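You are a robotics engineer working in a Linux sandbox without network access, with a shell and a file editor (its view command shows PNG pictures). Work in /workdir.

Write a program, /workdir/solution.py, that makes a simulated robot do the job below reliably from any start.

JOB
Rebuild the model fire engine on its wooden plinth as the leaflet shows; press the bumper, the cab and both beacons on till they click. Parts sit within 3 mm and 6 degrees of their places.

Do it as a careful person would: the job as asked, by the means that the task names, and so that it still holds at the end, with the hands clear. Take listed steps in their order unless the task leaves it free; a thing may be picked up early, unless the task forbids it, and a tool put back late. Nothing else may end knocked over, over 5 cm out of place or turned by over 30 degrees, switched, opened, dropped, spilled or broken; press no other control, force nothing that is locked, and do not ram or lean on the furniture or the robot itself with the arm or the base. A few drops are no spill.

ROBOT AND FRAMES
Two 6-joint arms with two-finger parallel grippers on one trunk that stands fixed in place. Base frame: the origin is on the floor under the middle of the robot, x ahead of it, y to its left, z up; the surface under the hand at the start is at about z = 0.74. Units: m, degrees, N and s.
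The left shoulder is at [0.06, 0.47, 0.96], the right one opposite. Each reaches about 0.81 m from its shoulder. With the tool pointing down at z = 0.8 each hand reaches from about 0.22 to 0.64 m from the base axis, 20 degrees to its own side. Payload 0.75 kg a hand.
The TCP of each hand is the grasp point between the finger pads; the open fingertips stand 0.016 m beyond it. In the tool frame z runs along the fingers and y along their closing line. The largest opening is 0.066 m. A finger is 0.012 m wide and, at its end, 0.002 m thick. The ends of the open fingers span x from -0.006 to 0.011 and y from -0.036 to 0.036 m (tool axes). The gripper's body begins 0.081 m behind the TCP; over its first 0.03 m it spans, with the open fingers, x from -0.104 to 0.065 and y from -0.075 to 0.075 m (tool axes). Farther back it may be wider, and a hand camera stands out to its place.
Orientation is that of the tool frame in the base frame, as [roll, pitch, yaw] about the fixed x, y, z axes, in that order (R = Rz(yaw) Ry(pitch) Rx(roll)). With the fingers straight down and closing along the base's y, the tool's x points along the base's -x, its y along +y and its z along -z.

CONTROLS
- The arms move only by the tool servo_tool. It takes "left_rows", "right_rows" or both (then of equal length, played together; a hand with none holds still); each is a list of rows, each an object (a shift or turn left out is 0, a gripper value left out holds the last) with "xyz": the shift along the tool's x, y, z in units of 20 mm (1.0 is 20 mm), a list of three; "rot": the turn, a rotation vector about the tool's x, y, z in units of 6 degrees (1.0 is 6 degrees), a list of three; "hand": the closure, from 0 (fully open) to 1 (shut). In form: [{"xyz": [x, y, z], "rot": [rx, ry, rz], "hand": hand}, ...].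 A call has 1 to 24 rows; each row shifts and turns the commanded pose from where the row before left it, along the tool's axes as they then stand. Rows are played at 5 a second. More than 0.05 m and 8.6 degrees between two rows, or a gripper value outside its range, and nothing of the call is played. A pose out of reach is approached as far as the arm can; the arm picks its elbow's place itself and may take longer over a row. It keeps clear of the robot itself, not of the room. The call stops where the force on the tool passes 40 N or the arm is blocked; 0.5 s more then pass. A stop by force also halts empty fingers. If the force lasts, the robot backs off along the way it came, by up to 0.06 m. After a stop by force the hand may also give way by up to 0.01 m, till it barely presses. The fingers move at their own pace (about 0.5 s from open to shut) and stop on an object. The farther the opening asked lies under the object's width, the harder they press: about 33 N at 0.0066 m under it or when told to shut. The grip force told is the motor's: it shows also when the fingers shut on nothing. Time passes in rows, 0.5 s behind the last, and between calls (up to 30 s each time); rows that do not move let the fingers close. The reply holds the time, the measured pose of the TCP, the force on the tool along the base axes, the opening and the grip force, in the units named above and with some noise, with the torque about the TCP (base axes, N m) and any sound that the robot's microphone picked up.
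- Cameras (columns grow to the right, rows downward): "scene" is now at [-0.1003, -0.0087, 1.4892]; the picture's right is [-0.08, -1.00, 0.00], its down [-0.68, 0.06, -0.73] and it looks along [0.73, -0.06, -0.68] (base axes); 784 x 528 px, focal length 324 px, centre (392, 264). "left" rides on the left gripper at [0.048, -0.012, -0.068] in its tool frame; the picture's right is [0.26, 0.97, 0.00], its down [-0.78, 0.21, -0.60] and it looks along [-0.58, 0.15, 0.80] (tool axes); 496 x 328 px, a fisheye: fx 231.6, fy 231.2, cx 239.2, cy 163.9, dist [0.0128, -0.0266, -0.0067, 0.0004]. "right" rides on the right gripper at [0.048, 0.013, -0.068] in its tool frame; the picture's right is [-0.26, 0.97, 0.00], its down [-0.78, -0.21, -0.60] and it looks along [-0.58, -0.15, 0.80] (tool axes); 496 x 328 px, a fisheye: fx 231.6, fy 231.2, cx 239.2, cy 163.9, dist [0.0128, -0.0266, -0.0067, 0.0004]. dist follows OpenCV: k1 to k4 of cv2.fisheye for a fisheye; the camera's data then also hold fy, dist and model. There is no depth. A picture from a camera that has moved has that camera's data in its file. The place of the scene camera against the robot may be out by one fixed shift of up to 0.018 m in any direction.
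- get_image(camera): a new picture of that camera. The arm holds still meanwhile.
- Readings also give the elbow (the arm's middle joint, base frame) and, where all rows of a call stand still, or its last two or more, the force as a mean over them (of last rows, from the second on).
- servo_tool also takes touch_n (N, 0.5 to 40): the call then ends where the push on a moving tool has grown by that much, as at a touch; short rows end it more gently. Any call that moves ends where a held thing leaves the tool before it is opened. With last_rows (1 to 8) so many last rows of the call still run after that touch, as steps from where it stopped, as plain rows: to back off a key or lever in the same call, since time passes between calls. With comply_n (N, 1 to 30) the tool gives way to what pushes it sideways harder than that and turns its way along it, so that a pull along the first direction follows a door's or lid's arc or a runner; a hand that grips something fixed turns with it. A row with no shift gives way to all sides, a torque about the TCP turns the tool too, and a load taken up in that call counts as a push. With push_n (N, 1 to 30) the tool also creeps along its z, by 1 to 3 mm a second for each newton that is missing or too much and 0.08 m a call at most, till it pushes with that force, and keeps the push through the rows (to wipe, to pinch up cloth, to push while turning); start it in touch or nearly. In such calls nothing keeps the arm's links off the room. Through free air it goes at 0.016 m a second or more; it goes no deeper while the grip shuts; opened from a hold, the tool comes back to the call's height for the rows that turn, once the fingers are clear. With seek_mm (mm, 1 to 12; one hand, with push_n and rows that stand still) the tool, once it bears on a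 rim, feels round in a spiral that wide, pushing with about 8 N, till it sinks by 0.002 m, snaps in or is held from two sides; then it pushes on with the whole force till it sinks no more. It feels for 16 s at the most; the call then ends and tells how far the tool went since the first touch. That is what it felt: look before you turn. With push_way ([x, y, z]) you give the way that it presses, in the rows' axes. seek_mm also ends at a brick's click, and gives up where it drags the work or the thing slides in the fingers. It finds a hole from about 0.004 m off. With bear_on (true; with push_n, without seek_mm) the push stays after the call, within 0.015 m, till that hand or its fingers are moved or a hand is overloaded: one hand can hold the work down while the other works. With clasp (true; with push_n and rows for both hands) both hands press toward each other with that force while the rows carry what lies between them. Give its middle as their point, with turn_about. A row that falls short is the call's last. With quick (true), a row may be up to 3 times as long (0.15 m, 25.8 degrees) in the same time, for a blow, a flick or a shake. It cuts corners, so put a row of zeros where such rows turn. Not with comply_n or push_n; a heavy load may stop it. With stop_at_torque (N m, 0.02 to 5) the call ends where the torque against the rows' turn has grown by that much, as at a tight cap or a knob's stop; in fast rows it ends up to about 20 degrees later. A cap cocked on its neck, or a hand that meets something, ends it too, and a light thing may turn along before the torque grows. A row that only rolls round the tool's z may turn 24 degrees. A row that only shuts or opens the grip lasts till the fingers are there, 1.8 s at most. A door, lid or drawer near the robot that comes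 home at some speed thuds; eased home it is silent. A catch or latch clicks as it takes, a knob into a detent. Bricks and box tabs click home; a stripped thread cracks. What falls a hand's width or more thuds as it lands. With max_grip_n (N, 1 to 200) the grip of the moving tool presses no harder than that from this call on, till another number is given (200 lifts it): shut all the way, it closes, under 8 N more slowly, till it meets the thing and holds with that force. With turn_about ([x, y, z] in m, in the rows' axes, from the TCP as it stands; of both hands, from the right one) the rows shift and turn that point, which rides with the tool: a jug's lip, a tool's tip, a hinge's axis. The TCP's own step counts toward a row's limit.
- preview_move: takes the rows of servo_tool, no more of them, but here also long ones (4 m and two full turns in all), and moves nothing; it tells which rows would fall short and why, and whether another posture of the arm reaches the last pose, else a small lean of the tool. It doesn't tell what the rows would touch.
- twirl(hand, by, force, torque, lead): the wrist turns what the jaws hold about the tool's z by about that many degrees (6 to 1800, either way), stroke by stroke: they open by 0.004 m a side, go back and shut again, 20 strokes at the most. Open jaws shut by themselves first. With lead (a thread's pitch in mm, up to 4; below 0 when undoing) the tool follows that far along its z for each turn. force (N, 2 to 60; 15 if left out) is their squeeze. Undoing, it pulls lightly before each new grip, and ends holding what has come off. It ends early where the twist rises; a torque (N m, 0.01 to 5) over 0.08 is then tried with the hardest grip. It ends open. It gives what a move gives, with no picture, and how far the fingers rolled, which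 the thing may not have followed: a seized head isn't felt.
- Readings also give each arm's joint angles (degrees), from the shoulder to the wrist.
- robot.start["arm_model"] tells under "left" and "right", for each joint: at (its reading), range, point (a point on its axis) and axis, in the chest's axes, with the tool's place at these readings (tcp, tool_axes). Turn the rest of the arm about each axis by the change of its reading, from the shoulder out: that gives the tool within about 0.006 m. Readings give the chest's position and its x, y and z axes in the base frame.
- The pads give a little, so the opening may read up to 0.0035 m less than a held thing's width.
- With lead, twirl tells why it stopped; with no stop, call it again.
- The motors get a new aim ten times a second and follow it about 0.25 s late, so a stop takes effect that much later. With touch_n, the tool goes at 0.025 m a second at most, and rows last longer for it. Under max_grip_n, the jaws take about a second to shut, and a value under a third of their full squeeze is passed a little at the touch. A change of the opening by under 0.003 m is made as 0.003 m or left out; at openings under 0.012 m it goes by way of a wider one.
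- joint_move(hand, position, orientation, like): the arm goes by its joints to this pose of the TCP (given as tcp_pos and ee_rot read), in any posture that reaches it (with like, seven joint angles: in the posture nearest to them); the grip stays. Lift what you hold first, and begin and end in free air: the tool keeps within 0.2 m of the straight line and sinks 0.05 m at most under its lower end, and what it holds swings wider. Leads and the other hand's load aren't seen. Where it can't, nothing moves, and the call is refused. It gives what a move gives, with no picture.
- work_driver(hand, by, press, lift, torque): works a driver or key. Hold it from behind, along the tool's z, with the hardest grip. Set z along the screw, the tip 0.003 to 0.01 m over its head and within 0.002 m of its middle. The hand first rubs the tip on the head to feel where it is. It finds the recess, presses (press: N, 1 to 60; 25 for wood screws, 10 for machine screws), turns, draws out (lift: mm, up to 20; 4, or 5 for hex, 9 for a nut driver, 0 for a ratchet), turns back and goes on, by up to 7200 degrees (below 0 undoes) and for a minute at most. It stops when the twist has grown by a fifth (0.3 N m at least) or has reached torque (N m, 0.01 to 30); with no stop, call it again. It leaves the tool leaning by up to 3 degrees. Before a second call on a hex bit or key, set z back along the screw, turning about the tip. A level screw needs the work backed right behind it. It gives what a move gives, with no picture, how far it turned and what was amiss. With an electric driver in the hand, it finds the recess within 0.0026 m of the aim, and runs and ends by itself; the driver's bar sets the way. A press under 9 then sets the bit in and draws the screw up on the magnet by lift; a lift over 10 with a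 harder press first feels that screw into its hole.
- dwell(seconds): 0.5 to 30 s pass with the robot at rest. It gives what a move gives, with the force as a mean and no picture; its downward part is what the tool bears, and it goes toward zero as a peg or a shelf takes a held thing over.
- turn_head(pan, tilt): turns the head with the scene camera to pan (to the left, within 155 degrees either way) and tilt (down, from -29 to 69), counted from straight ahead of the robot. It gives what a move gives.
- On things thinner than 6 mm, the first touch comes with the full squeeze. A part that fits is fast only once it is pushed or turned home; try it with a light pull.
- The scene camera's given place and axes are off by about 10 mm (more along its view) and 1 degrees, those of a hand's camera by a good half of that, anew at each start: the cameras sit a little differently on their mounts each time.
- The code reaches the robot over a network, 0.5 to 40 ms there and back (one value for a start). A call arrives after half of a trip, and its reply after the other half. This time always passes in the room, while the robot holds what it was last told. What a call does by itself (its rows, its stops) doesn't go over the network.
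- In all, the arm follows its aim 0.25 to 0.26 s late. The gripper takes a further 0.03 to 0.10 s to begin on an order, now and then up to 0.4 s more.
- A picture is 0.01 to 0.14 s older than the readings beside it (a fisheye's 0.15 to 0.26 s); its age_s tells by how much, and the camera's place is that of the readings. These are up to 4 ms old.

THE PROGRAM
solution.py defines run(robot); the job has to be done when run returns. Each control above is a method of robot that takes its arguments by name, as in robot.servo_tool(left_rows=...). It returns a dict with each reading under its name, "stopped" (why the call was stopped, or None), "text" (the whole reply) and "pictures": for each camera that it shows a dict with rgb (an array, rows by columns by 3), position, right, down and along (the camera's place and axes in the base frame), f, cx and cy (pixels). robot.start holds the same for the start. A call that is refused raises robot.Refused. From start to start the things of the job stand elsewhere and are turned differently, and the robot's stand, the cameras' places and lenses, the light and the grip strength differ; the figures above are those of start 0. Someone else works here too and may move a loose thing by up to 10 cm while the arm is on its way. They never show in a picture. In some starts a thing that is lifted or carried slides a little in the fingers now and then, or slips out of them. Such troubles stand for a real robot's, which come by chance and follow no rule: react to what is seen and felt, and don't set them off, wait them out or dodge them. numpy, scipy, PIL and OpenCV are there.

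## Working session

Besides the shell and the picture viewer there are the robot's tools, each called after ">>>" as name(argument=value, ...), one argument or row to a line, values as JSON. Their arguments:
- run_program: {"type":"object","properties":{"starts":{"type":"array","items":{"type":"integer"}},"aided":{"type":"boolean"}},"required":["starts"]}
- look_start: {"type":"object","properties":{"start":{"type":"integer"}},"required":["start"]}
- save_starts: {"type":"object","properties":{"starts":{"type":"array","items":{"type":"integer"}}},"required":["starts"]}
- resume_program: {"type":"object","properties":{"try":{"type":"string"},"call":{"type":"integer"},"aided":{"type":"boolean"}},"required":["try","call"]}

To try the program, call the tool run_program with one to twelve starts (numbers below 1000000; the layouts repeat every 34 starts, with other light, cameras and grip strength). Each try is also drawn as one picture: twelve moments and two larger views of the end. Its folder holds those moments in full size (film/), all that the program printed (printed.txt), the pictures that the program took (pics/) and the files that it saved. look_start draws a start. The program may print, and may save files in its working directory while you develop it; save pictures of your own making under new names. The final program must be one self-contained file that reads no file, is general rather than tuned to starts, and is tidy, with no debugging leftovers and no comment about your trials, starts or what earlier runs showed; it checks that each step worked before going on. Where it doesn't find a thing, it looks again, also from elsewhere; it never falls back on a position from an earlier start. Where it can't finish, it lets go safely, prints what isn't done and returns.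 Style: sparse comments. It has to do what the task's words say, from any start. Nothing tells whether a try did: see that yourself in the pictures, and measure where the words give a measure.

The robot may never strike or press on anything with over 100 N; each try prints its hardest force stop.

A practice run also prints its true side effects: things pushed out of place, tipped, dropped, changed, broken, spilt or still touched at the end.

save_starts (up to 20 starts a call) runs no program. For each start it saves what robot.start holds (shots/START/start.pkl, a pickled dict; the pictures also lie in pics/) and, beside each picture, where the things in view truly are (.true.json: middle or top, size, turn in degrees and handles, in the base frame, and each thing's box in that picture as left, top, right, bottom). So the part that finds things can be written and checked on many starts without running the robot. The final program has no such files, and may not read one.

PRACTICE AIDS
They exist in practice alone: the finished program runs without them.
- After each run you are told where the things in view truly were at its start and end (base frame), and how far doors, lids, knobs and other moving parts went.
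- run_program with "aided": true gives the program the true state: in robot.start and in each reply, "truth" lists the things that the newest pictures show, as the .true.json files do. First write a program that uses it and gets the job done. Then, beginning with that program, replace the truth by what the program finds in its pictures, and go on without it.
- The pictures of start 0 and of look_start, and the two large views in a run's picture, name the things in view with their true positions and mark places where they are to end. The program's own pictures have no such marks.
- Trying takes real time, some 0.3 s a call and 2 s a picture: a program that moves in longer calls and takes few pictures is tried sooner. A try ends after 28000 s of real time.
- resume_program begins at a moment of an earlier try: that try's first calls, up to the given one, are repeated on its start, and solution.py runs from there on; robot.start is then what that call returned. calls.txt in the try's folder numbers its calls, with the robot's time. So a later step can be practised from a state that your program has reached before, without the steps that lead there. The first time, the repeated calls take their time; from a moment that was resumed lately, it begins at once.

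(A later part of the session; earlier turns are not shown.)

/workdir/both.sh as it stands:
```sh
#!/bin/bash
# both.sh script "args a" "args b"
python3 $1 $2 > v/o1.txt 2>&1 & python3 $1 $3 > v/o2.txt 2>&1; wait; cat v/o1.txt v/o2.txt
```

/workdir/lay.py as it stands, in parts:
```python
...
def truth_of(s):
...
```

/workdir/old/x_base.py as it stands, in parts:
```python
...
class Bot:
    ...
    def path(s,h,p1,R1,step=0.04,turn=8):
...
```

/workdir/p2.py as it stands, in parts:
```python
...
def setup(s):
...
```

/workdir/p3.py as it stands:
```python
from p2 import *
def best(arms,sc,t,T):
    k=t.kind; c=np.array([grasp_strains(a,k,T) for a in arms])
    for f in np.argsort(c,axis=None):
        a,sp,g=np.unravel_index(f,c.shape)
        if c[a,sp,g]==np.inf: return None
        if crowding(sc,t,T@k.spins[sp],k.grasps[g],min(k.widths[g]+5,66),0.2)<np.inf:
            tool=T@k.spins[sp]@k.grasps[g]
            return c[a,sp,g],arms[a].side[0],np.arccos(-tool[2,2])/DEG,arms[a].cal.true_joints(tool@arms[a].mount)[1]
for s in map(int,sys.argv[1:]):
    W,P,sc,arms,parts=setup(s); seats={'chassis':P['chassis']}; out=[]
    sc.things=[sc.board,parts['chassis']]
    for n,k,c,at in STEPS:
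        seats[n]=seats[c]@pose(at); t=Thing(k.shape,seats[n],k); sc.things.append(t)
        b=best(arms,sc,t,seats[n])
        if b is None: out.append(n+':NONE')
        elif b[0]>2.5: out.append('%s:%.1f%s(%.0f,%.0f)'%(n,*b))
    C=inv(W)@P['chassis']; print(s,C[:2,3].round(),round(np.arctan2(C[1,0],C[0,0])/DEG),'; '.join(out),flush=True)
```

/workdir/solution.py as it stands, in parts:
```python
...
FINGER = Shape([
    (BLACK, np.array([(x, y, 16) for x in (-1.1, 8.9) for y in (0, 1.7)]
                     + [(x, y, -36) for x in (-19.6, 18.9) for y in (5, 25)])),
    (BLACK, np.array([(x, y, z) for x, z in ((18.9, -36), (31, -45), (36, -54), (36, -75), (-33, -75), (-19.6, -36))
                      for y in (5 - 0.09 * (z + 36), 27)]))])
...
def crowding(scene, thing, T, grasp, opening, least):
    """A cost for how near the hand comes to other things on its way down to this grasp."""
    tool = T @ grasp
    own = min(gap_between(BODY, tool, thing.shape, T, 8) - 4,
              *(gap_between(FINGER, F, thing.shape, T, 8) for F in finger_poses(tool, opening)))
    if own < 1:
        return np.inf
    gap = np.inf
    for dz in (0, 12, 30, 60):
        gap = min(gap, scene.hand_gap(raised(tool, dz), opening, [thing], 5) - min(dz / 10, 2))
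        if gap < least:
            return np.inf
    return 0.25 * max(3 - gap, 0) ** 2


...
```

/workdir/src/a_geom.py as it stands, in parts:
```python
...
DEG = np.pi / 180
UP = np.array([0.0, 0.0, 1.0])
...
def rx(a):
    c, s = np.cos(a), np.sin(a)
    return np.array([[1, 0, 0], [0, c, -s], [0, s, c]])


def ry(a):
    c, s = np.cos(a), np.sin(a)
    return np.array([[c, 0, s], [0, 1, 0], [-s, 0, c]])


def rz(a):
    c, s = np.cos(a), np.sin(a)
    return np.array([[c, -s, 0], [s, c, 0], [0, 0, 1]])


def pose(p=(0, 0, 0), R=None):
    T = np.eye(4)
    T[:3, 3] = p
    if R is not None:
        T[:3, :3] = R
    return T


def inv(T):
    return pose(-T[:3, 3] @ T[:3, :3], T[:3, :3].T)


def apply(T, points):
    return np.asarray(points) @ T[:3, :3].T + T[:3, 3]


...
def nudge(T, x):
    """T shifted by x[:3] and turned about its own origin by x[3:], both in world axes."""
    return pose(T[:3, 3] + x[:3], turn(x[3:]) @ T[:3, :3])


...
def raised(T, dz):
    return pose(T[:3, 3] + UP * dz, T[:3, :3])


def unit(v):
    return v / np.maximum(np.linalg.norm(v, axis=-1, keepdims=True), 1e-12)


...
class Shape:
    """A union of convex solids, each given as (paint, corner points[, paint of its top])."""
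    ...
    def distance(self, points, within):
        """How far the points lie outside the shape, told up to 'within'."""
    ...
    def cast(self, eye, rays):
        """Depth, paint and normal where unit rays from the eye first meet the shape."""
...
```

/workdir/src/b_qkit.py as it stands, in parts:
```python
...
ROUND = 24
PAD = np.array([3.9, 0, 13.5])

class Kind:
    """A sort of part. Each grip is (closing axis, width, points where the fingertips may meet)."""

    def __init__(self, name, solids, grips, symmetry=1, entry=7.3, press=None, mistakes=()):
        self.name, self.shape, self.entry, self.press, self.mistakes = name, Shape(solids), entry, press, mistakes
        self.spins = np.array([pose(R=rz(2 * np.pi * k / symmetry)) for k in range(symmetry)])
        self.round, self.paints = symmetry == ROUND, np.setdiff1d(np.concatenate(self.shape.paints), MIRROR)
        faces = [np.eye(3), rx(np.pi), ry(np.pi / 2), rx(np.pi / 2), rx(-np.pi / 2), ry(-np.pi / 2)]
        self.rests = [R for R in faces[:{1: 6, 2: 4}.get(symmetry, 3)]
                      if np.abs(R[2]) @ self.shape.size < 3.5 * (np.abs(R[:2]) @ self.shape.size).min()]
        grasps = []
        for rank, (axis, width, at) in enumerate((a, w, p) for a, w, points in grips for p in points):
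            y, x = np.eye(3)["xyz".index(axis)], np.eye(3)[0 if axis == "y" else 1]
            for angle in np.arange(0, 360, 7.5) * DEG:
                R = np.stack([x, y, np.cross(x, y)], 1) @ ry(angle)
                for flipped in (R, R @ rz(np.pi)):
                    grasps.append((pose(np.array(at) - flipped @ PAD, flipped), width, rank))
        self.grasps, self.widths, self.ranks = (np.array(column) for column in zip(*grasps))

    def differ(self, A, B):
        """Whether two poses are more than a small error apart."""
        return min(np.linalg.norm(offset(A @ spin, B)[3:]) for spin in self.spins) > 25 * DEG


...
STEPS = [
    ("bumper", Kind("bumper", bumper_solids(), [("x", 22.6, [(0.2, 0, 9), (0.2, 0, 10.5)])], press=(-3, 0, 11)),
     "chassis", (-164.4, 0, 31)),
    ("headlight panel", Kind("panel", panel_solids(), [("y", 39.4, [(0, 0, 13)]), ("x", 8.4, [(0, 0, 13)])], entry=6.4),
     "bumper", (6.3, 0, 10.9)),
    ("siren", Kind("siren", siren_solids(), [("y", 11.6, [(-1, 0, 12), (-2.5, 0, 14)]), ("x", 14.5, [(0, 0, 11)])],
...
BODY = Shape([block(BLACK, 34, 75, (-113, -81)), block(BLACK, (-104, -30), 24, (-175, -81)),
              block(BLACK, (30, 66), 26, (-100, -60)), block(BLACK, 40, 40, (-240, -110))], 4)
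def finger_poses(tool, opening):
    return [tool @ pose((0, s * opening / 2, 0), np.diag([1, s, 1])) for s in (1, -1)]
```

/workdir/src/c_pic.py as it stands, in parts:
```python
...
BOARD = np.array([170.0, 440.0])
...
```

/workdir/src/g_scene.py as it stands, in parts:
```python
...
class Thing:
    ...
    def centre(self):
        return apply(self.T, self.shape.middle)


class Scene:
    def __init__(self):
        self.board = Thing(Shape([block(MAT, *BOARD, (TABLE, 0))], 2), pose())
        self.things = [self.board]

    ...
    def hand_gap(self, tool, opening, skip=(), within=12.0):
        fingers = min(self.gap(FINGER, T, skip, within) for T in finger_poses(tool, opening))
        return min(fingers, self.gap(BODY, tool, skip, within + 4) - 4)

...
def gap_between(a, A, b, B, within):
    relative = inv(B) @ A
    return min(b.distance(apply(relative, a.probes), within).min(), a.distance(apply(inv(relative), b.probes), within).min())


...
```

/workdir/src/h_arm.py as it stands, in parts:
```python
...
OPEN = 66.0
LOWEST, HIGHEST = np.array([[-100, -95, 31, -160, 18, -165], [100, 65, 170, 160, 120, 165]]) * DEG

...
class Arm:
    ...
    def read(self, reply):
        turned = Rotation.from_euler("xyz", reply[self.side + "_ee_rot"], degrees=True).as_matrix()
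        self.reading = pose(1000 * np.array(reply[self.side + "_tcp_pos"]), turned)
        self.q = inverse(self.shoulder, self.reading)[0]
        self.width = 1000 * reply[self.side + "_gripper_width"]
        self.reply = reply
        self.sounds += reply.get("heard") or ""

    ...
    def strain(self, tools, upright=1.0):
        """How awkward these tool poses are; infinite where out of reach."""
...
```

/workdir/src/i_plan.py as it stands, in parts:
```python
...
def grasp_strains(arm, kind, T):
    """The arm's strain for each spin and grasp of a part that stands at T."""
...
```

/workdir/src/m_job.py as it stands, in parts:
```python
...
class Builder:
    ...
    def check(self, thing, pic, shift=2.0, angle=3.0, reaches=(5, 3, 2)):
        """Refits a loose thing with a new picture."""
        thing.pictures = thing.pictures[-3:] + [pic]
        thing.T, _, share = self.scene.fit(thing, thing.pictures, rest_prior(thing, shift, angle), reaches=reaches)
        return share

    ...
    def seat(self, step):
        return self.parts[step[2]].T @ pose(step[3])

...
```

```bash
cd /workdir && sed -i 's/\[\[-100, -95, 31, -160, 18, -165\], \[100, 65, 170, 160, 120, 165\]\]/[[-100, -95, 29, -160, 18, -165], [100, 68, 170, 160, 120, 165]]/' src/h_arm.py && ./both.sh p3.py "1 28" "9 32"; ./both.sh p4.py "0 2 4 5 6 7 9" "11 13 17 23 27 30"; python3 - <<'EOF'
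import os; os.chdir('/workdir')
import sys; sys.path.insert(0,'.'); sys.argv=['x']
from p2 import *
W,P,sc,arms,parts=setup(27); t=parts['interior']; k=t.kind; a=arms[0]; print(t.T, truth_of(27)['cab interior'])
c=grasp_strains(a,k,t.T)[0]
for g in np.argsort(c)[:8]:
    tool=t.T@k.grasps[g]; op=k.widths[g]+5
    print(c[g],k.widths[g],[(sc.hand_gap(raised(tool,dz),op,[t],5).round(1) if 0 else round(sc.hand_gap(raised(tool,dz),op,[t],5),1),round(min(gap_between(FINGER,F,t.shape,t.T,8) for F in finger_poses(raised(tool,dz),op)),1)) for dz in (0,12,30)])
EOF
```

```text
1 [590. -62.] -90 bell:4.0l(45,580); interior:4.3l(30,593); cab:5.6l(52,587); engine cover:NONE; cradle:3.5r(45,575); ladder:5.6r(52,587); main boom:2.6r(38,572); basket boom:2.8r(38,575)
28 [ 550. -140.] -91 bumper:2.6l(38,571); headlight panel:2.9l(45,563); bell:4.6r(52,576); interior:2.8r(38,575); cab:3.0r(45,566)
9 [561. -47.] -90 cab:2.7l(38,573); engine cover:NONE; cradle:3.1r(45,568); ladder:3.1r(38,580)
32 [520. -41.] -89 engine cover:3.3r(45,572)
0 right beacon?; locker [ 249. -267.] NONE(0) r=630 rel=83 tilt=0 []
2 headlight panel [272. 223.] NONE(4) r=714 rel=25 tilt=0 []; right beacon?
4 bumper [154.  -9.] NONE(20) r=642 rel=144 tilt=0 [('chassis', 15)]; right beacon?; locker [ 296. -263.] NONE(0) r=676 rel=85 tilt=0 []
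5 bumper [276. 268.] NONE(0) r=697 rel=1 tilt=0 []; bell?
6 headlight panel [272. 336.] 3.9/45 r=676 rel=132 tilt=0 []; right beacon?
7 siren [325. 363.] NONE(0) r=702 rel=55 tilt=0 []; right beacon?
9 left beacon?; right beacon?; ladder [ 182. -271.] NONE(30) r=628 rel=124 tilt=10 []
11 headlight panel [163. 105.] NONE(0) r=695 rel=40 tilt=0 []; right beacon?
13 bumper [156. -37.] NONE(16) r=665 rel=138 tilt=0 [('chassis', 15)]; bell?
17 headlight panel [157. 122.] 4.1/22 r=658 rel=31 tilt=0 []; right beacon?
23 bumper [257. 300.] 4.6/52 r=685 rel=50 tilt=0 []; right beacon?
27 bell?; interior [-51. 449.] NONE(69) r=336 rel=67 tilt=14 []
30 headlight panel [167. 142.] NONE(7) r=662 rel=8 tilt=0 []; right beacon?
[[  0.57  -0.82   0.   -51.  ]
 [  0.79   0.56   0.24 444.93]
 [ -0.2   -0.14   0.97  -1.31]
 [  0.     0.     0.     1.  ]] {'name': 'cab interior', 'centre': [0.388, 0.402, 0.763], 'size': [0.043, 0.044, 0.034], 'yaw': 55.0, 'tilt': 14, 'foot_top_z': [0.739, 0.787], 'box': [462, 62, 480, 92]}
0.12072049676577762 43.2 [(5, np.float64(2.5)), (5, np.float64(1.0)), (5, np.float64(8.0))]
0.160823028626207 42.6 [(5, np.float64(2.3)), (5, np.float64(0.3)), (5, np.float64(8.0))]
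0.20770046564850175 42.6 [(5, np.float64(2.3)), (5, np.float64(0.3)), (5, np.float64(8.0))]
0.23096027705986533 43.2 [(5, np.float64(2.5)), (5, np.float64(1.0)), (5, np.float64(8.0))]
0.24064541939364803 42.6 [(5, np.float64(2.3)), (5, np.float64(0.3)), (5, np.float64(8.0))]
0.26377040788167316 43.2 [(5, np.float64(2.5)), (5, np.float64(1.0)), (5, np.float64(8.0))]
0.2753825730469083 43.2 [(5, np.float64(2.5)), (5, np.float64(0.9)), (5, np.float64(8.0))]
0.32368085263938323 42.6 [(5, np.float64(2.3)), (5, np.float64(0.3)), (5, np.float64(8.0))]
```

```bash
cd /workdir && python3 - <<'EOF'
import re
s=open('src/b_qkit.py').read()
old=s[s.index('class Kind:'):s.index('    def differ')]
new='''def fan(at, axis, slant=np.eye(3)):
    """The tool poses, from all round, whose jaws close on this point along this axis."""
    y, x = np.eye(3)["xy".index(axis)], np.eye(3)["yx".index(axis)]
    turns = [slant @ np.stack([x, y, np.cross(x, y)], 1) @ ry(a) @ rz(b) for a in np.arange(0, 360, 7.5) * DEG for b in (0, np.pi)]
    return [pose(np.array(at) - R @ PAD, R) for R in turns]


class Kind:
    """A sort of part. Each grip is (closing axis, width, points where the fingertips may meet).

    'entry' is how far it slides onto its pins, 'press' where to press it till it clicks,
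    and 'weak' a grip that is only good for fetching it.
    """

    def __init__(self, name, solids, grips, symmetry=1, entry=7.3, press=None, mistakes=(), weak=()):
        self.name, self.shape, self.entry, self.press, self.mistakes = name, Shape(solids), entry, press, mistakes
        self.spins = np.array([pose(R=rz(2 * np.pi * k / symmetry)) for k in range(symmetry)])
        self.round, self.paints = symmetry == ROUND, np.setdiff1d(np.concatenate(self.shape.paints), MIRROR)
        faces = [np.eye(3), rx(np.pi), ry(np.pi / 2), rx(np.pi / 2), rx(-np.pi / 2), ry(-np.pi / 2)]
        self.rests = [R for R in faces[:{1: 6, 2: 4}.get(symmetry, 3)]
                      if np.abs(R[2]) @ self.shape.size < 3.5 * (np.abs(R[:2]) @ self.shape.size).min()]
        self.grips, self.weak = [(axis, width, at) for axis, width, points in grips for at in points], weak
        grasps = [(T, width, rank) for rank, (axis, width, at) in enumerate(self.grips) for T in fan(at, axis)]
        self.grasps, self.widths, self.ranks = (np.array(column) for column in zip(*grasps))

    def slanted(self):
        """Grasps for where no square one is in reach, with their widths and how much worse they are."""
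        grasps = [(T, width, 4.0) for axis, width, at in self.weak for T in fan(at, axis)]
        rolls, yaws = np.arange(-24, 25, 8), np.arange(-36, 37, 12)
        for (axis, width, at), roll, yaw, drop in itertools.product(self.grips, rolls, yaws, (-1.5, 0, 1.5, 3)):
            slant = rz(yaw * DEG) @ (rx if axis == "y" else ry)(roll * DEG)
            line, point, reach = slant[:, "xy".index(axis)], np.array(at) - UP * drop, 0.75 * width + 4
            hits = [self.shape.cast(point - way * reach, way[None]) for way in (line, -line)]
            if all(abs(normal[0] @ line) > 0.75 and abs(normal[0, "xy".index(axis)]) > 0.9 for _, _, normal in hits):
                a, b = (depth[0] for depth, _, _ in hits)
                cost = (roll / 12) ** 2 + (yaw / 18) ** 2 + 0.1 * abs(drop)
                grasps += [(T, 2 * reach - a - b + 0.2 * abs(yaw), cost) for T in fan(point + line * (a - b) / 2, axis, slant)]
        return (np.array(column) for column in zip(*grasps))

'''
s=s.replace(old,new)
s=s.replace('[("x", 22.6, [(0.2, 0, 9), (0.2, 0, 10.5)])], press=(-3, 0, 11)),\n     "chassis"','[("x", 22.6, [(0.2, 0, 9), (0.2, 0, 10.5)])], press=(-3, 0, 11),\n                    weak=[("y", 22.4, (6.3, 0, 16.5)), ("y", 22.4, (7.3, 0, 17.3))]), "chassis"')
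open('src/b_qkit.py','w').write(s)
EOF
cat > src/i_plan.py <<'EOF'


# Choosing hands, grasps and places to regrip

DETOUR = 5.0


class Plan:
    """One transfer: the part is taken at 'spin' of its pose and set down at 'goal', its seat or a spot on the mat."""

    def __init__(self, cost, arm, grasp, width, opening, spin=np.eye(4), goal=None, final=False):
        self.cost, self.arm, self.grasp, self.width, self.opening = cost, arm, grasp, width, opening
        self.spin, self.goal, self.final = spin, goal, final


def backed(tool, by):
    """The tool drawn up and off what lies between its fingers."""
    return pose(tool[:3, 3] + by * unit(UP - tool[2, 1] * tool[:3, 1]), tool[:3, :3])


def hold_strains(arm, tools):
    steep = (tools[..., 2, 2] < -0.5) & (np.abs(tools[..., 2, 1]) < 0.5)
    strains = np.full(steep.shape, np.inf)
    if steep.any():
        tools = tools[steep]
        glance = np.arccos(0.59 * tools[:, 2, 0] - 0.81 * tools[:, 2, 2]) / DEG
        strains[steep] = ((arm.strain(tools) + arm.strain(tools + pose(UP * 35) - np.eye(4))) / 2
                          + (np.maximum(glance - 50, 0) / 20) ** 2)
    return strains


def crowding(scene, thing, T, grasp, opening, least):
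    """A cost for how near the hand comes to other things on its way down to this grasp."""
    tool, gap = T @ grasp, np.inf
    for dz in (0, 10, 24, 50):
        hand = backed(tool, dz)
        gap = min(gap, scene.hand_gap(hand, opening, [thing], 5) - min(dz / 10, 2))
        if gap < least or dz < 20 and min(gap_between(BODY, hand, thing.shape, T, 8) - 4, *(
                gap_between(FINGER, F, thing.shape, T, 8) for F in finger_poses(hand, opening))) < min(least, 0.8):
            return np.inf
    return 0.3 * max(3 - gap, 0) ** 2


def best_opening(scene, thing, T, grasp, width, seated=False):
    """How wide to open for this grasp, and the cost of the room that this leaves."""
    found = (np.inf, OPEN)
    for penalty, opening, least in [(0, width + 5, 0.2)] if seated else [
            (0, max(width + 16, 32), 1.2), (0.7, width + 8, 1.0), (2, width + 5, 0.4)]:
        if penalty < found[0] and opening < OPEN + 8:
            opening = min(opening, OPEN)
            found = min(found, (penalty + crowding(scene, thing, T, grasp, opening, least), opening))
    return found


def cheapest(costs, check, effort):
    """The index with the least cost once check(index) has added its (cost, opening), that cost and that opening."""
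    costs, openings = costs.copy(), {}
    while len(openings) < effort and costs.min() < np.inf:
        index = np.unravel_index(costs.argmin(), costs.shape)
        if index in openings:
            return index, costs[index], openings[index]
        extra, openings[index] = check(*index)
        costs[index] += extra
    return None


def free_spots(scene, thing, count=6):
    """Places on the mat with room around them, well apart."""
    spots = np.array([(x, y, 5) for x in range(-120, 121, 20) for y in range(-380, 381, 20)], float)
    room = (BOARD + 25 - np.abs(spots[:, :2])).min(1)
    for other in scene.things[1:]:
        if other is not thing:
            room = np.minimum(room, other.shape.distance(apply(inv(other.T), spots), 80))
    chosen = []
    for handover in (True,) * 2 + (False,) * (count - 2):
        chosen.append(spots[(room - handover * 0.4 * np.abs(spots[:, 1] - scene.midline)).argmax()])
        room = np.where(np.linalg.norm(spots - chosen[-1], axis=1) < 80, -1e3, room)
    return chosen


def waypoints(scene, thing):
    """Poses in which a part may be set down on the mat to be taken anew."""
    kind, shape, poses = thing.kind, thing.shape, []
    for spot, R in itertools.product(free_spots(scene, thing), kind.rests):
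        if R[2, 2] > 0.9 or thing.T[2, 2] < 0.7 and R[2, 2] > -0.7:
            for yaw in np.arange(0, 360 / (len(kind.spins) if R[2, 2] > 0.9 else 1), 20) * DEG:
                T = pose([*spot[:2], np.abs(R[2]) @ shape.size / 2], rz(yaw) @ R) @ pose(-shape.middle)
                if (np.abs(apply(T, shape.corners)[:, :2]) < BOARD).all():
                    poses.append(T)
    return poses


def reachable_seat(arms, scene, thing, seat):
    """The seat, tipped toward the robot if no hand can hold the part there upright."""
    kind = thing.kind
    for tip in (0, 4, 8, 12):
        T = nudge(seat, np.array([0, 0, 0.2 * tip, 0, -tip * DEG, 0]))
        costs = np.array([hold_strains(arm, (T @ kind.spins)[:, None] @ kind.grasps) for arm in arms])
        if cheapest(costs, lambda a, s, g: best_opening(scene, thing, T @ kind.spins[s], kind.grasps[g], kind.widths[g], True), 300):
            return T
    return None


def unwanted(arms, grasps, T, shunned):
    """A cost for grasps that are like those that have failed on this part."""
    costs = np.zeros((len(arms), len(grasps)))
    for arm, tool in shunned:
        costs[arms.index(arm)] += 3.0 * (np.abs(T @ grasps - tool)[:, :3, :3].max((1, 2)) < 0.3)
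    return costs


def plan_fetch(arms, scene, thing, shunned=()):
    """A slanted hold on a part that no hand can take squarely, or None."""
    grasps, widths, costs = thing.kind.slanted()
    costs = costs + unwanted(arms, grasps, thing.T, shunned) + [hold_strains(arm, thing.T @ grasps) for arm in arms]
    found = cheapest(costs, lambda a, g: best_opening(scene, thing, thing.T, grasps[g], widths[g]), 2500)
    if found:
        (a, g), cost, opening = found
        return Plan(cost, arms[a], grasps[g], widths[g], opening)


def plan_transfer(arms, scene, thing, seat, shunned=(), holder=None, direct=True):
    """The first transfer of the easiest way to bring a part to its seat, or None.

    Every hold starts with its strain as its cost, and is checked for room only when the best way uses it.
    """
    kind, stops = thing.kind, [thing.T, seat] + waypoints(scene, thing)
    grasps, widths, ranks, openings = kind.grasps, kind.widths, kind.ranks, {}
    if holder:
        grasps, widths, ranks = np.r_[grasps, [inv(holder.load.place)]], np.r_[widths, holder.load.width], np.r_[ranks, 0]
    costs = np.array([[hold_strains(arm, (T @ kind.spins)[:, None] @ grasps) for arm in arms] for T in stops])
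    costs[1] += 0.5 * costs[1] + 0.5 * ranks
    costs[0] += 0.3 * ranks + np.stack([unwanted(arms, grasps, thing.T @ spin, shunned) for spin in kind.spins], 1)
    costs[2:] *= 0.6
    if holder:
        hold = (0, arms.index(holder), 0, len(grasps) - 1)
        costs[0], costs[hold], openings[hold] = np.inf, 0, OPEN
        costs[1, ..., -1] += 0 if direct else np.inf
    lying = np.array([40 if T[2, 2] < 0.7 else 80 if holder else np.inf for T in stops[2:]])
    best = costs.min(2)
    while len(openings) < 900:
        first, second = (best[0] + best[1:]).reshape(len(stops) - 1, -1), (best[1] + best[1:]).reshape(len(stops) - 1, -1)
        total = first.min(1) + np.r_[0, np.minimum(second[1:].min(1), lying) + DETOUR]
        k = int(total.argmin())
        if total[k] == np.inf:
            break
        (a, g), (b, h) = (divmod(int(leg[k].argmin()), len(grasps)) for leg in (first, second))
        holds = [(0, a, g), (k + 1, a, g)] + [(1, b, h), (k + 1, b, h)] * bool(k and second[k].min() < np.inf)
        holds = [(stop, i, int(costs[stop, i, :, j].argmin()), j) for stop, i, j in holds]
        unchecked = sorted(hold for hold in holds if hold not in openings)
        if not unchecked:
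            return Plan(total[k], arms[a], grasps[g], widths[g], openings[holds[0]],
                        kind.spins[holds[0][2]], stops[k + 1] @ kind.spins[holds[1][2]], k == 0)
        stop, _, spin, g = hold = unchecked[0]
        T = stops[stop] @ kind.spins[spin]
        if stop > 1 and scene.gap(thing.shape, T, [thing, scene.board], 8) < 7:
            costs[stop] = np.inf
        else:
            extra, openings[hold] = best_opening(scene, thing, T, grasps[g], widths[g], stop == 1)
            costs[hold] += extra
        best[stop] = costs[stop].min(1)
    return None
EOF
sed -i 's/        self.things = \[self.board\]/        self.things, self.midline = [self.board], 0.0/' src/g_scene.py
cat > p5.py <<'EOF'
from p2 import *
class Ld: pass
for s in map(int,sys.argv[1:]):
    W,P,sc,arms,parts=setup(s); sc.midline=W[1,3]; seats={'chassis':P['chassis']}; out=[]; t0=time.time(); tm=0
    e=sc.things[1]
    while min(gap_between(t.shape,t.T,e.shape,e.T,30) for t in parts.values())<20:
        e.T=e.T@pose((2,-5*np.sign(sum(t.centre[1] for t in parts.values() if gap_between(t.shape,t.T,e.shape,e.T,30)<20)),0))
    for n,k,c,at in STEPS:
        seats[n]=seats[c]@pose(at)
        if n not in parts: parts[n]=Thing(k.shape,seats[n],k); sc.things.append(parts[n]); continue
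        t=parts[n]; txt=''; t1=time.time(); seat=reachable_seat(arms,sc,t,seats[n]); p=None; i=1
        if seat is None: txt='NOSEAT'
        elif seat[2,2]<.999: txt='tip%.0f '%(np.arccos(seat[2,2])/DEG)
        for i in range(3) if seat is not None else ():
            lean=lambda T:np.arccos(-(T@p.grasp)[2,2])/DEG
            p=plan_transfer(arms,sc,t,seat)
            if p is None:
                p=plan_fetch(arms,sc,t)
                if p is None: txt+='NONE%s'%t.centre[:2].round(); break
                y=p.grasp[:3,1]; txt+='fetch %s%.0f(lean %.0f roll %.0f yaw %.0f w %.0f/%.0f) '%(p.arm.side[0],p.cost,lean(t.T),np.arcsin(abs(y[2]))/DEG,np.arctan2(*sorted(np.abs(y[:2])))/DEG,p.width,p.opening)
                a=p.arm; a.load=Ld(); a.load.place=inv(p.grasp); a.load.width=p.width; p=plan_transfer(arms,sc,t,seat,holder=a,direct=False); a.load=None
                if p is None: txt+='NOREST'; break
            txt+='%s%.0f(%.0f>%.0f)'%(p.arm.side[0].upper(),p.cost,lean(t.T@p.spin),lean(p.goal)); t.T=p.goal
            if p.final: break
        t.T=seats[n]; tm=max(tm,time.time()-t1)
        if p is None or p.cost>9 or 'f' in txt or 'tip' in txt or i>1: out.append(n+':'+txt)
        elif i: out.append(n[:3]+'2')
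    print(s,'t=%.0f/%.0f'%(time.time()-t0,tm),'; '.join(out),flush=True)
EOF
time ./both.sh p5.py "$(seq 0 16)" "$(seq 17 33)"
```

```text
/workdir/src/i_plan.py:26: RuntimeWarning: invalid value encountered in arccos
  glance = np.arccos(0.59 * tools[:, 2, 0] - 0.81 * tools[:, 2, 2]) / DEG
0 t=1/0 bumper:NOSEAT; headlight panel:NOSEAT; siren:NOSEAT; bell:NOSEAT; interior:NOSEAT; cab:tip4 Lnan(38>38); left beacon:NOSEAT; engine cover:NOSEAT; cradle:NOSEAT; ladder:tip4 Lnan(38>38); locker:tip4 Lnan(38>38); turret:NOSEAT; main boom:tip4 Lnan(38>38); basket boom:tip4 Lnan(38>38); basket:NOSEAT
1 t=1/0 bumper:NOSEAT; headlight panel:NOSEAT; bell:NOSEAT; interior:NOSEAT; cab:tip4 Lnan(38>38); left beacon:NOSEAT; right beacon:NOSEAT; engine cover:NOSEAT; cradle:NOSEAT; ladder:tip4 Lnan(38>38); locker:tip4 Lnan(38>38); turret:NOSEAT; main boom:tip4 Lnan(38>38); basket boom:tip4 Lnan(38>38); basket:NOSEAT
2 t=1/0 bumper:NOSEAT; headlight panel:NOSEAT; siren:NOSEAT; bell:NOSEAT; interior:NOSEAT; cab:tip4 Lnan(38>38); left beacon:NOSEAT; engine cover:NOSEAT; cradle:NOSEAT; ladder:tip4 Lnan(38>38); locker:tip4 Lnan(36>30); turret:NOSEAT; main boom:tip4 Lnan(38>38); basket boom:tip4 Lnan(38>38); basket:NOSEAT
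3 t=1/0 bumper:NOSEAT; headlight panel:NOSEAT; bell:NOSEAT; interior:NOSEAT; cab:tip4 Lnan(39>38)Lnan(38>38); left beacon:NOSEAT; right beacon:NOSEAT; engine cover:NOSEAT; cradle:NOSEAT; ladder:tip4 Lnan(38>38); locker:tip4 Lnan(38>38); turret:NOSEAT; main boom:tip4 Lnan(38>38); basket boom:tip4 Lnan(38>38); basket:NOSEAT
4 t=1/0 bumper:NOSEAT; headlight panel:NOSEAT; siren:NOSEAT; bell:NOSEAT; interior:NOSEAT; cab:tip4 Lnan(38>38); left beacon:NOSEAT; engine cover:NOSEAT; cradle:NOSEAT; ladder:tip4 Lnan(38>38); locker:tip4 Lnan(38>38); turret:NOSEAT; main boom:tip4 Lnan(38>38); basket boom:tip4 Lnan(38>38); basket:NOSEAT
5 t=1/0 bumper:NOSEAT; headlight panel:NOSEAT; siren:NOSEAT; interior:NOSEAT; cab:tip4 Lnan(38>38); left beacon:NOSEAT; right beacon:NOSEAT; engine cover:NOSEAT; cradle:NOSEAT; ladder:tip4 Lnan(38>38); locker:tip4 Lnan(38>38); turret:NOSEAT; main boom:tip4 Lnan(38>38); basket boom:tip4 Lnan(38>38); basket:NOSEAT
6 t=1/0 bumper:NOSEAT; headlight panel:NOSEAT; siren:NOSEAT; bell:NOSEAT; interior:NOSEAT; cab:tip4 Lnan(38>38); left beacon:NOSEAT; engine cover:NOSEAT; cradle:NOSEAT; ladder:tip4 Lnan(38>38); locker:tip4 Lnan(44>38)Lnan(38>38); turret:NOSEAT; main boom:tip4 Lnan(38>38); basket boom:tip4 Lnan(38>38); basket:NOSEAT
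7 t=1/0 bumper:NOSEAT; headlight panel:NOSEAT; siren:NOSEAT; bell:NOSEAT; interior:NOSEAT; cab:tip4 Lnan(38>38); left beacon:NOSEAT; engine cover:NOSEAT; cradle:NOSEAT; ladder:tip4 Lnan(38>38); locker:tip4 Lnan(46>38)Lnan(38>38); turret:NOSEAT; main boom:tip4 Lnan(38>38); basket boom:tip4 Lnan(38>38); basket:NOSEAT
8 t=1/0 bumper:NOSEAT; headlight panel:NOSEAT; siren:NOSEAT; bell:NOSEAT; interior:NOSEAT; cab:tip4 Lnan(38>38); left beacon:NOSEAT; engine cover:NOSEAT; cradle:NOSEAT; ladder:tip4 Lnan(38>38); locker:tip4 Lnan(38>38); turret:NOSEAT; main boom:tip4 Lnan(38>38); basket boom:tip4 Lnan(38>38); basket:NOSEAT
9 t=1/0 bumper:NOSEAT; headlight panel:NOSEAT; siren:NOSEAT; bell:NOSEAT; interior:NOSEAT; cab:tip4 Lnan(38>38); engine cover:NOSEAT; cradle:NOSEAT; ladder:tip4 Lnan(31>38)Lnan(38>38); locker:tip4 Lnan(38>38); turret:NOSEAT; main boom:tip4 Lnan(38>38); basket boom:tip4 Lnan(38>38); basket:NOSEAT
10 t=1/0 bumper:NOSEAT; headlight panel:NOSEAT; siren:NOSEAT; bell:NOSEAT; interior:NOSEAT; cab:tip4 Lnan(38>38); left beacon:NOSEAT; engine cover:NOSEAT; cradle:NOSEAT; ladder:tip4 Lnan(38>38); locker:tip4 Lnan(38>38); turret:NOSEAT; main boom:tip4 Lnan(38>38); basket boom:tip4 Lnan(38>38); basket:NOSEAT
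11 t=1/0 bumper:NOSEAT; headlight panel:NOSEAT; siren:NOSEAT; bell:NOSEAT; interior:NOSEAT; cab:tip4 Lnan(38>30); left beacon:NOSEAT; engine cover:NOSEAT; cradle:NOSEAT; ladder:tip4 Lnan(38>38); locker:tip4 Lnan(36>45); turret:NOSEAT; main boom:tip4 Lnan(38>38); basket boom:tip4 Lnan(38>38); basket:NOSEAT
12 t=1/0 bumper:NOSEAT; headlight panel:NOSEAT; siren:NOSEAT; bell:NOSEAT; interior:NOSEAT; cab:tip4 Lnan(38>38); left beacon:NOSEAT; engine cover:NOSEAT; cradle:NOSEAT; ladder:tip4 Lnan(38>38); locker:tip4 Lnan(38>38); turret:NOSEAT; main boom:tip4 Lnan(38>38); basket boom:tip4 Lnan(38>38); basket:NOSEAT
13 t=1/0 bumper:NOSEAT; headlight panel:NOSEAT; siren:NOSEAT; interior:NOSEAT; cab:tip4 Lnan(38>38); left beacon:NOSEAT; right beacon:NOSEAT; engine cover:NOSEAT; cradle:NOSEAT; ladder:tip4 Lnan(38>38); locker:tip4 Lnan(38>38); turret:NOSEAT; main boom:tip4 Lnan(38>38); basket boom:tip4 Lnan(38>38); basket:NOSEAT
14 t=1/0 bumper:NOSEAT; headlight panel:NOSEAT; siren:NOSEAT; bell:NOSEAT; interior:NOSEAT; cab:tip4 Lnan(38>38); left beacon:NOSEAT; engine cover:NOSEAT; cradle:NOSEAT; ladder:tip4 Lnan(38>38); locker:tip4 Lnan(38>38); turret:NOSEAT; main boom:tip4 Lnan(38>38); basket boom:tip4 Lnan(38>38); basket:NOSEAT
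15 t=1/0 bumper:NOSEAT; headlight panel:NOSEAT; siren:NOSEAT; bell:NOSEAT; interior:NOSEAT; cab:tip4 Lnan(38>38); left beacon:NOSEAT; engine cover:NOSEAT; cradle:NOSEAT; ladder:tip4 Lnan(38>38); locker:tip4 Lnan(38>38); turret:NOSEAT; main boom:tip4 Lnan(38>38); basket boom:tip4 Lnan(38>38); basket:NOSEAT
16 t=1/0 bumper:NOSEAT; headlight panel:NOSEAT; bell:NOSEAT; interior:NOSEAT; cab:tip4 Lnan(38>38); left beacon:NOSEAT; right beacon:NOSEAT; engine cover:NOSEAT; cradle:NOSEAT; ladder:tip4 Lnan(38>38); locker:tip4 Lnan(38>38); turret:NOSEAT; main boom:tip4 Lnan(38>38); basket boom:tip4 Lnan(38>38); basket:NOSEAT
/workdir/src/i_plan.py:26: RuntimeWarning: invalid value encountered in arccos
  glance = np.arccos(0.59 * tools[:, 2, 0] - 0.81 * tools[:, 2, 2]) / DEG
17 t=1/0 bumper:NOSEAT; headlight panel:NOSEAT; siren:NOSEAT; bell:NOSEAT; interior:NOSEAT; cab:tip4 Lnan(38>38); left beacon:NOSEAT; engine cover:NOSEAT; cradle:NOSEAT; ladder:tip4 Lnan(47>38)Lnan(38>38); locker:tip4 Lnan(38>38); turret:NOSEAT; main boom:tip4 Lnan(38>38); basket boom:tip4 Lnan(38>38); basket:NOSEAT
18 t=1/0 bumper:NOSEAT; headlight panel:NOSEAT; siren:NOSEAT; bell:NOSEAT; interior:NOSEAT; cab:tip4 Lnan(38>38); left beacon:NOSEAT; engine cover:NOSEAT; cradle:NOSEAT; ladder:tip4 Lnan(38>38); locker:tip4 Lnan(38>38); turret:NOSEAT; main boom:tip4 Lnan(38>38); basket boom:tip4 Lnan(38>38); basket:NOSEAT
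19 t=1/0 bumper:NOSEAT; headlight panel:NOSEAT; siren:NOSEAT; bell:NOSEAT; interior:NOSEAT; cab:tip4 Lnan(38>38); left beacon:NOSEAT; engine cover:NOSEAT; cradle:NOSEAT; ladder:tip4 Lnan(38>45); locker:tip4 Lnan(38>38); turret:NOSEAT; main boom:tip4 Lnan(38>38); basket boom:tip4 Lnan(38>38); basket:NOSEAT
20 t=1/0 bumper:NOSEAT; headlight panel:NOSEAT; siren:NOSEAT; interior:NOSEAT; cab:tip4 Lnan(38>38); left beacon:NOSEAT; right beacon:NOSEAT; engine cover:NOSEAT; cradle:NOSEAT; ladder:tip4 Lnan(38>38); locker:tip4 Lnan(38>38); turret:NOSEAT; main boom:tip4 Lnan(38>38); basket boom:tip4 Lnan(38>38); basket:NOSEAT
21 t=1/0 bumper:NOSEAT; headlight panel:NOSEAT; siren:NOSEAT; bell:NOSEAT; interior:NOSEAT; cab:tip4 Lnan(38>38); left beacon:NOSEAT; engine cover:NOSEAT; cradle:NOSEAT; ladder:tip4 Lnan(38>38); locker:tip4 Lnan(38>45); turret:NOSEAT; main boom:tip4 Lnan(38>38); basket boom:tip4 Lnan(38>38); basket:NOSEAT
22 t=1/0 bumper:NOSEAT; headlight panel:NOSEAT; siren:NOSEAT; bell:NOSEAT; interior:NOSEAT; cab:tip4 Lnan(38>38); left beacon:NOSEAT; engine cover:NOSEAT; cradle:NOSEAT; ladder:tip4 Lnan(38>38); locker:tip4 Lnan(38>38); turret:NOSEAT; main boom:tip4 Lnan(38>38); basket boom:tip4 Lnan(38>38); basket:NOSEAT
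23 t=1/0 bumper:NOSEAT; headlight panel:NOSEAT; siren:NOSEAT; bell:NOSEAT; interior:NOSEAT; cab:tip4 Lnan(38>38); left beacon:NOSEAT; engine cover:NOSEAT; cradle:NOSEAT; ladder:tip4 Lnan(38>38); locker:tip4 Lnan(38>38); turret:NOSEAT; main boom:tip4 Lnan(38>38); basket boom:tip4 Lnan(38>38); basket:NOSEAT
24 t=1/0 bumper:NOSEAT; headlight panel:NOSEAT; siren:NOSEAT; bell:NOSEAT; interior:NOSEAT; cab:tip4 Lnan(38>38); left beacon:NOSEAT; engine cover:NOSEAT; cradle:NOSEAT; ladder:tip4 Lnan(38>38); locker:tip4 Lnan(38>38); turret:NOSEAT; main boom:tip4 Lnan(38>38); basket boom:tip4 Lnan(38>38); basket:NOSEAT
25 t=1/0 bumper:NOSEAT; headlight panel:NOSEAT; siren:NOSEAT; bell:NOSEAT; interior:NOSEAT; cab:tip4 Lnan(38>38); left beacon:NOSEAT; engine cover:NOSEAT; cradle:NOSEAT; ladder:tip4 Lnan(38>38); locker:tip4 Lnan(38>38); turret:NOSEAT; main boom:tip4 Lnan(38>38); basket boom:tip4 Lnan(38>38); basket:NOSEAT
26 t=1/0 bumper:NOSEAT; headlight panel:NOSEAT; siren:NOSEAT; interior:NOSEAT; cab:tip4 Lnan(38>38); left beacon:NOSEAT; right beacon:NOSEAT; engine cover:NOSEAT; cradle:NOSEAT; ladder:tip4 Lnan(38>38); locker:tip4 Lnan(38>38); turret:NOSEAT; main boom:tip4 Lnan(38>38); basket boom:tip4 Lnan(38>38); basket:NOSEAT
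27 t=1/0 bumper:NOSEAT; headlight panel:NOSEAT; siren:NOSEAT; interior:NOSEAT; cab:tip4 Lnan(38>38); left beacon:NOSEAT; right beacon:NOSEAT; engine cover:NOSEAT; cradle:NOSEAT; ladder:tip4 Lnan(38>38); locker:tip4 Lnan(38>38); turret:NOSEAT; main boom:tip4 Lnan(38>38); basket boom:tip4 Lnan(38>38); basket:NOSEAT
28 t=1/0 bumper:NOSEAT; headlight panel:NOSEAT; siren:NOSEAT; interior:NOSEAT; cab:tip4 Lnan(38>38); left beacon:NOSEAT; right beacon:NOSEAT; engine cover:NOSEAT; cradle:NOSEAT; ladder:tip4 Lnan(38>38); locker:tip4 Lnan(38>38); turret:NOSEAT; main boom:tip4 Lnan(38>38); basket boom:tip4 Lnan(38>38); basket:NOSEAT
29 t=1/0 bumper:NOSEAT; headlight panel:NOSEAT; interior:NOSEAT; cab:tip4 Lnan(45>38)Lnan(38>38); left beacon:NOSEAT; right beacon:NOSEAT; engine cover:NOSEAT; cradle:NOSEAT; ladder:tip4 Lnan(38>38); locker:tip4 Lnan(46>38)Lnan(38>38); turret:NOSEAT; main boom:tip4 Lnan(38>38); basket boom:tip4 Lnan(38>38); basket:NOSEAT
30 t=1/0 bumper:NOSEAT; headlight panel:NOSEAT; siren:NOSEAT; bell:NOSEAT; interior:NOSEAT; cab:tip4 Lnan(38>38); left beacon:NOSEAT; engine cover:NOSEAT; cradle:NOSEAT; ladder:tip4 Lnan(38>38); locker:tip4 Lnan(38>38); turret:NOSEAT; main boom:tip4 Lnan(38>38); basket boom:tip4 Lnan(38>38); basket:NOSEAT
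31 t=1/0 bumper:NOSEAT; headlight panel:NOSEAT; siren:NOSEAT; interior:NOSEAT; cab:tip4 Lnan(38>38); left beacon:NOSEAT; engine cover:NOSEAT; cradle:NOSEAT; ladder:tip4 Lnan(38>38); locker:tip4 Lnan(38>38); turret:NOSEAT; main boom:tip4 Lnan(38>38); basket boom:tip4 Lnan(38>38); basket:NOSEAT
32 t=1/0 bumper:NOSEAT; headlight panel:NOSEAT; siren:NOSEAT; bell:NOSEAT; interior:NOSEAT; cab:tip4 Lnan(38>38); left beacon:NOSEAT; engine cover:NOSEAT; cradle:NOSEAT; ladder:tip4 Lnan(31>38)Lnan(38>38); locker:tip4 Lnan(38>38); turret:NOSEAT; main boom:tip4 Lnan(38>38); basket boom:tip4 Lnan(38>38); basket:NOSEAT
33 t=1/0 bumper:NOSEAT; headlight panel:NOSEAT; siren:NOSEAT; bell:NOSEAT; interior:NOSEAT; cab:tip4 Lnan(39>38)Lnan(38>38); left beacon:NOSEAT; engine cover:NOSEAT; cradle:NOSEAT; ladder:tip4 Lnan(38>38); locker:tip4 Lnan(38>38); turret:NOSEAT; main boom:tip4 Lnan(38>38); basket boom:tip4 Lnan(38>38); basket:NOSEAT
real	0m17.485s
user	0m33.675s
sys	0m0.145s
```

```bash
cd /workdir && sed -i 's/0.59 \* tools/0.58 * tools/' src/i_plan.py && time ./both.sh p5.py "$(seq 0 16)" "$(seq 17 33)" | cut -c1-260
```

```text
0 t=10/4 locker:fetch r3(lean 18 roll 16 yaw 0 w 16/32) R6(18>18)R0(7>7)
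1 t=7/2 bell:L10(38>38); interior:L15(7>7)L11(30>30); cab:L11(52>52); engine cover:tip8 L22(7>7)R19(45>46); cradle:R9(45>45); ladder:R15(0>0)R12(45>45)
2 t=6/2 bum2; headlight panel:fetch l7(lean 46 roll 8 yaw 0 w 40/56) L9(46>46)L1(15>15); eng2
3 t=5/1 hea2; eng2
4 t=24/13 bumper:fetch r12(lean 15 roll 0 yaw 0 w 22/27) R8(15>15)L3(15>15); sir2; eng2; locker:fetch r8(lean 38 roll 8 yaw 36 w 27/43) R6(38>38)R0(0>0)
5 t=6/2 bumper:fetch l8(lean 38 roll 0 yaw 0 w 22/38) L7(38>38)R1(0>0); hea2; sir2; int2; cab2; lef2; eng2; loc2; tur2; bas2
6 t=6/1 eng2
7 t=7/2 siren:fetch l6(lean 38 roll 8 yaw 24 w 16/32) L7(38>38)L2(8>8); eng2
8 t=5/2 eng2
9 t=6/2 engine cover:tip4 R18(45>45); cradle:R9(45>45); ladder:fetch r2(lean 22 roll 8 yaw 12 w 18/34) R12(22>31)R7(38>38)
10 t=4/1 hea2; sir2; eng2
11 t=6/3 headlight panel:fetch l6(lean 40 roll 16 yaw 0 w 9/17) L7(40>40)L1(15>15)
12 t=3/1 eng2
13 t=10/8 bumper:NONE[156. -37.]; eng2; mai2
14 t=3/1 bum2; eng2
15 t=3/1 hea2; eng2
16 t=3/1 bum2; hea2
17 t=4/1 hea2; bas2
18 t=4/1 eng2
19 t=4/1 sir2
20 t=4/1 eng2
21 t=3/1 sir2; eng2
22 t=4/1 eng2
23 t=19/15 bum2; bell:NONE[160. 122.]; eng2
24 t=4/1 hea2
25 t=12/9 hea2; bel2; cab2
26 t=4/1 eng2
27 t=6/1 bum2; sir2; eng2
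28 t=5/1 bum2; hea2; cab2; eng2
29 t=3/1 eng2
30 t=6/2 headlight panel:fetch l3(lean 24 roll 8 yaw 0 w 40/56) L6(24>24)L1(15>15); eng2
31 t=12/11 engine cover:fetch l0(lean 0 roll 0 yaw 0 w 26/42) L85(0>0)fetch l0(lean 0 roll 0 yaw 0 w 26/42) L85(0>0)fetch l0(lean 0 roll 0 yaw 0 w 26/42) L85(0>0)
32 t=3/1 
33 t=4/1 sir2; eng2
real	1m57.663s
user	3m39.714s
sys	0m0.358s
```

```bash
cd /workdir && cat e2.py e1.py | cut -c1-260; python3 - <<'EOF'
import os; os.chdir('/workdir')
import sys; sys.path.insert(0,'.'); sys.argv=['x']
from p2 import *
for s,name in ((13,'bumper'),(23,'bell'),(31,'engine cover')):
  for easel in (1,0):
    W,P,sc,arms,parts=setup(s); sc.midline=W[1,3]; seats={'chassis':P['chassis']}
    if not easel: del sc.things[1]
    for n,k,c,at in STEPS:
        seats[n]=seats[c]@pose(at)
        if name==n: break
        if n in parts: parts[n].T=seats[n]
    t=parts[n]; seat=reachable_seat(arms,sc,t,seats[n]); p=plan_transfer(arms,sc,t,seat); f=plan_fetch(arms,sc,t) if p is None else None
    print(s,easel,p and (p.cost,p.arm.side),f and (f.cost,f.width,f.arm.side))
    if s==31 and easel:
        print(free_spots(sc,t),len(waypoints(sc,t)),seat[2,2])
EOF
```

```text
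from lay import *
from mfit import wire
def easel_shape(w=211,h=300,lean=18,back=190):
    top=(h*np.sin(lean*DEG),h*np.cos(lean*DEG))
    return Shape([(WHITE,np.array([(x,y,z) for x,z in ((0,0),top,(back,0)) for y in (-w,w)]))],4),top
E,top=easel_shape()
def find_easel(pic):
    g=np.log(pic.rgb.sum(2)+30); t=np.minimum(blur(np.abs(blur(g,.6)-blur(g,2)),2)/.025,1)
    v,u=(a.ravel() for a in np.meshgrid(np.linspace(-.09,1.09,14),np.linspace(-1.14,1.14,20)))
    inside=(np.abs(u)<1)&(np.abs(v-.5)<.5); w=np.where(inside,1/inside.sum(),-(v>0)/(~inside).sum()) if 0 else np.where(inside,1.,np.where(v>0,-2.,-.5))
    P=np.c_[v*top[0],u*211,v*top[1]]
    x,y=(a.ravel() for a in np.meshgrid(np.arange(170,420,6.),np.arange(-250,250,6.)))
    best=[]
    for yaw in np.arange(-24,25,3)*DEG:
        s=sample(t,pic.project((P@rz(yaw).T)[None]+np.c_[x,y,0*x-8][:,None]))@w; k=s.argmax(); best.append((s[k],pose((x[k],y[k],-8),rz(yaw))))
    return max(best,key=lambda b:b[0])
if __name__=='__main__':
  ims=[]
  for s in (1,3,4,5,9,14,21,22,28,33):
    r=Run('015_start%d'%s); pic=r.pic(1); pic.T=pickle.load(open('v/ov%d.pkl'%s,'rb'))
    t0=time.time(); sc,T=find_easel(pic); t1=time.time()-t0
    prior=spread(np.array([15,15,.1]),np.array([.1,.1,4]))
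    T2,_,sh=fit_shape(E,T,[(pic,np.eye(4),[])],prior,(5,3,2))
    pics=[r.pic(n) for n in range(3,24) if n!=13]
    T3,_,sh3=fit_shape(E,T2,[(p,np.eye(4),[]) for p in pics+[pic]],prior,(9,7,5,3,2))
    print(s,round(sc),round(t1,1),T[:2,3],fmt(offset(T2,T)),round(sh,2),fmt(offset(T3,T2)),round(sh3,2))
    if s in (4,9,21):
        ims.append(wire(pic,E,T3,2)[130:130+328*2,300:300+992][::1,::1])
        for n in (5,7,16,18,19): ims.append(wire(r.pic(n),E,T3,2))
  montage(ims,4,'v/a.png',.5)
from lay import *
from mfit import wire
print(set(truth_of(0)))
B=Scene().board.shape
ims=[]
for s in (1,3,4,5,9,14,21,22,28,33):
    r=Run('015_start%d'%s); pic=r.pic(1); T0=find_board(pic); W=r.extra['W']
    T=T0
    # the doubt is about the camera, not the board
    C=pic.told; 
    lever=np.eye(6); d=T0[:3,3]-C[:3,3]; lever[:3,3:]=-np.cross(np.eye(3),d).T*-1
    P=lever@np.linalg.inv(spread(12,1.2))@lever.T+np.linalg.inv(spread(np.array([40,40,.1]),np.array([.01,.01,5])))
    T,info,sh=fit_shape(B,T0,[(pic,np.eye(4),[])],np.linalg.inv(P),(10,7,5,3,2,2),most=500)
    pic.T=inv(T)@pic.told
    ch=r.extra['parts']['chassis']; Tc,_,sc=fit_shape(CHASSIS.shape,ch,[(pic,np.eye(4),[])],spread(np.array([5,5,.1]),np.array([.1,.1,2])),(4,3,2),most=700)
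    print(s,fmt(offset(T,T0)),round(sh,2),'vs truth',fmt(offset(T,inv(W))),'chassis',fmt(offset(Tc,ch)),round(sc,2))
    # ortho of table
    x,y=np.meshgrid(np.arange(700,-350,-2.),np.arange(750,-750,-2.),indexing='ij')
    o=sample(pic.rgb,pic.project(np.stack([x,y,np.full_like(x,-8)],2))).astype(np.uint8).copy()
    for v in range(-300,700,100): cv2.line(o,(0,(700-v)//2),(12,(700-v)//2),(255,0,0)); cv2.putText(o,str(v),(14,(700-v)//2+4),0,.35,(255,0,0))
    for v in range(-700,750,100): cv2.line(o,((750-v)//2,0),((750-v)//2,12),(255,0,0)); cv2.putText(o,str(v),((750-v)//2-10,24),0,.35,(255,0,0))
    cv2.rectangle(o,((750-490)//2,(700-350)//2),((750+490)//2,(700+185)//2),(0,0,255))
    ims.append(o); pickle.dump(pic.T,open('v/ov%d.pkl'%s,'wb'))
montage(ims[:9],3,'v/a.png',.85)
13 1 None None
13 0 None None
23 1 None None
23 0 None None
31 1 None (np.float64(0.0007430338416496603), np.float64(25.799999999979104), 'left')
[array([ 0., 40.,  5.]), array([-80.,  40.,   5.]), array([-100., -380.,    5.]), array([-100.,  280.,    5.]), array([-100.,  360.,    5.]), array([ -40., -320.,    5.])] 54 1.0
31 0 None (np.float64(0.0007430338416496603), np.float64(25.799999999979104), 'left')
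```

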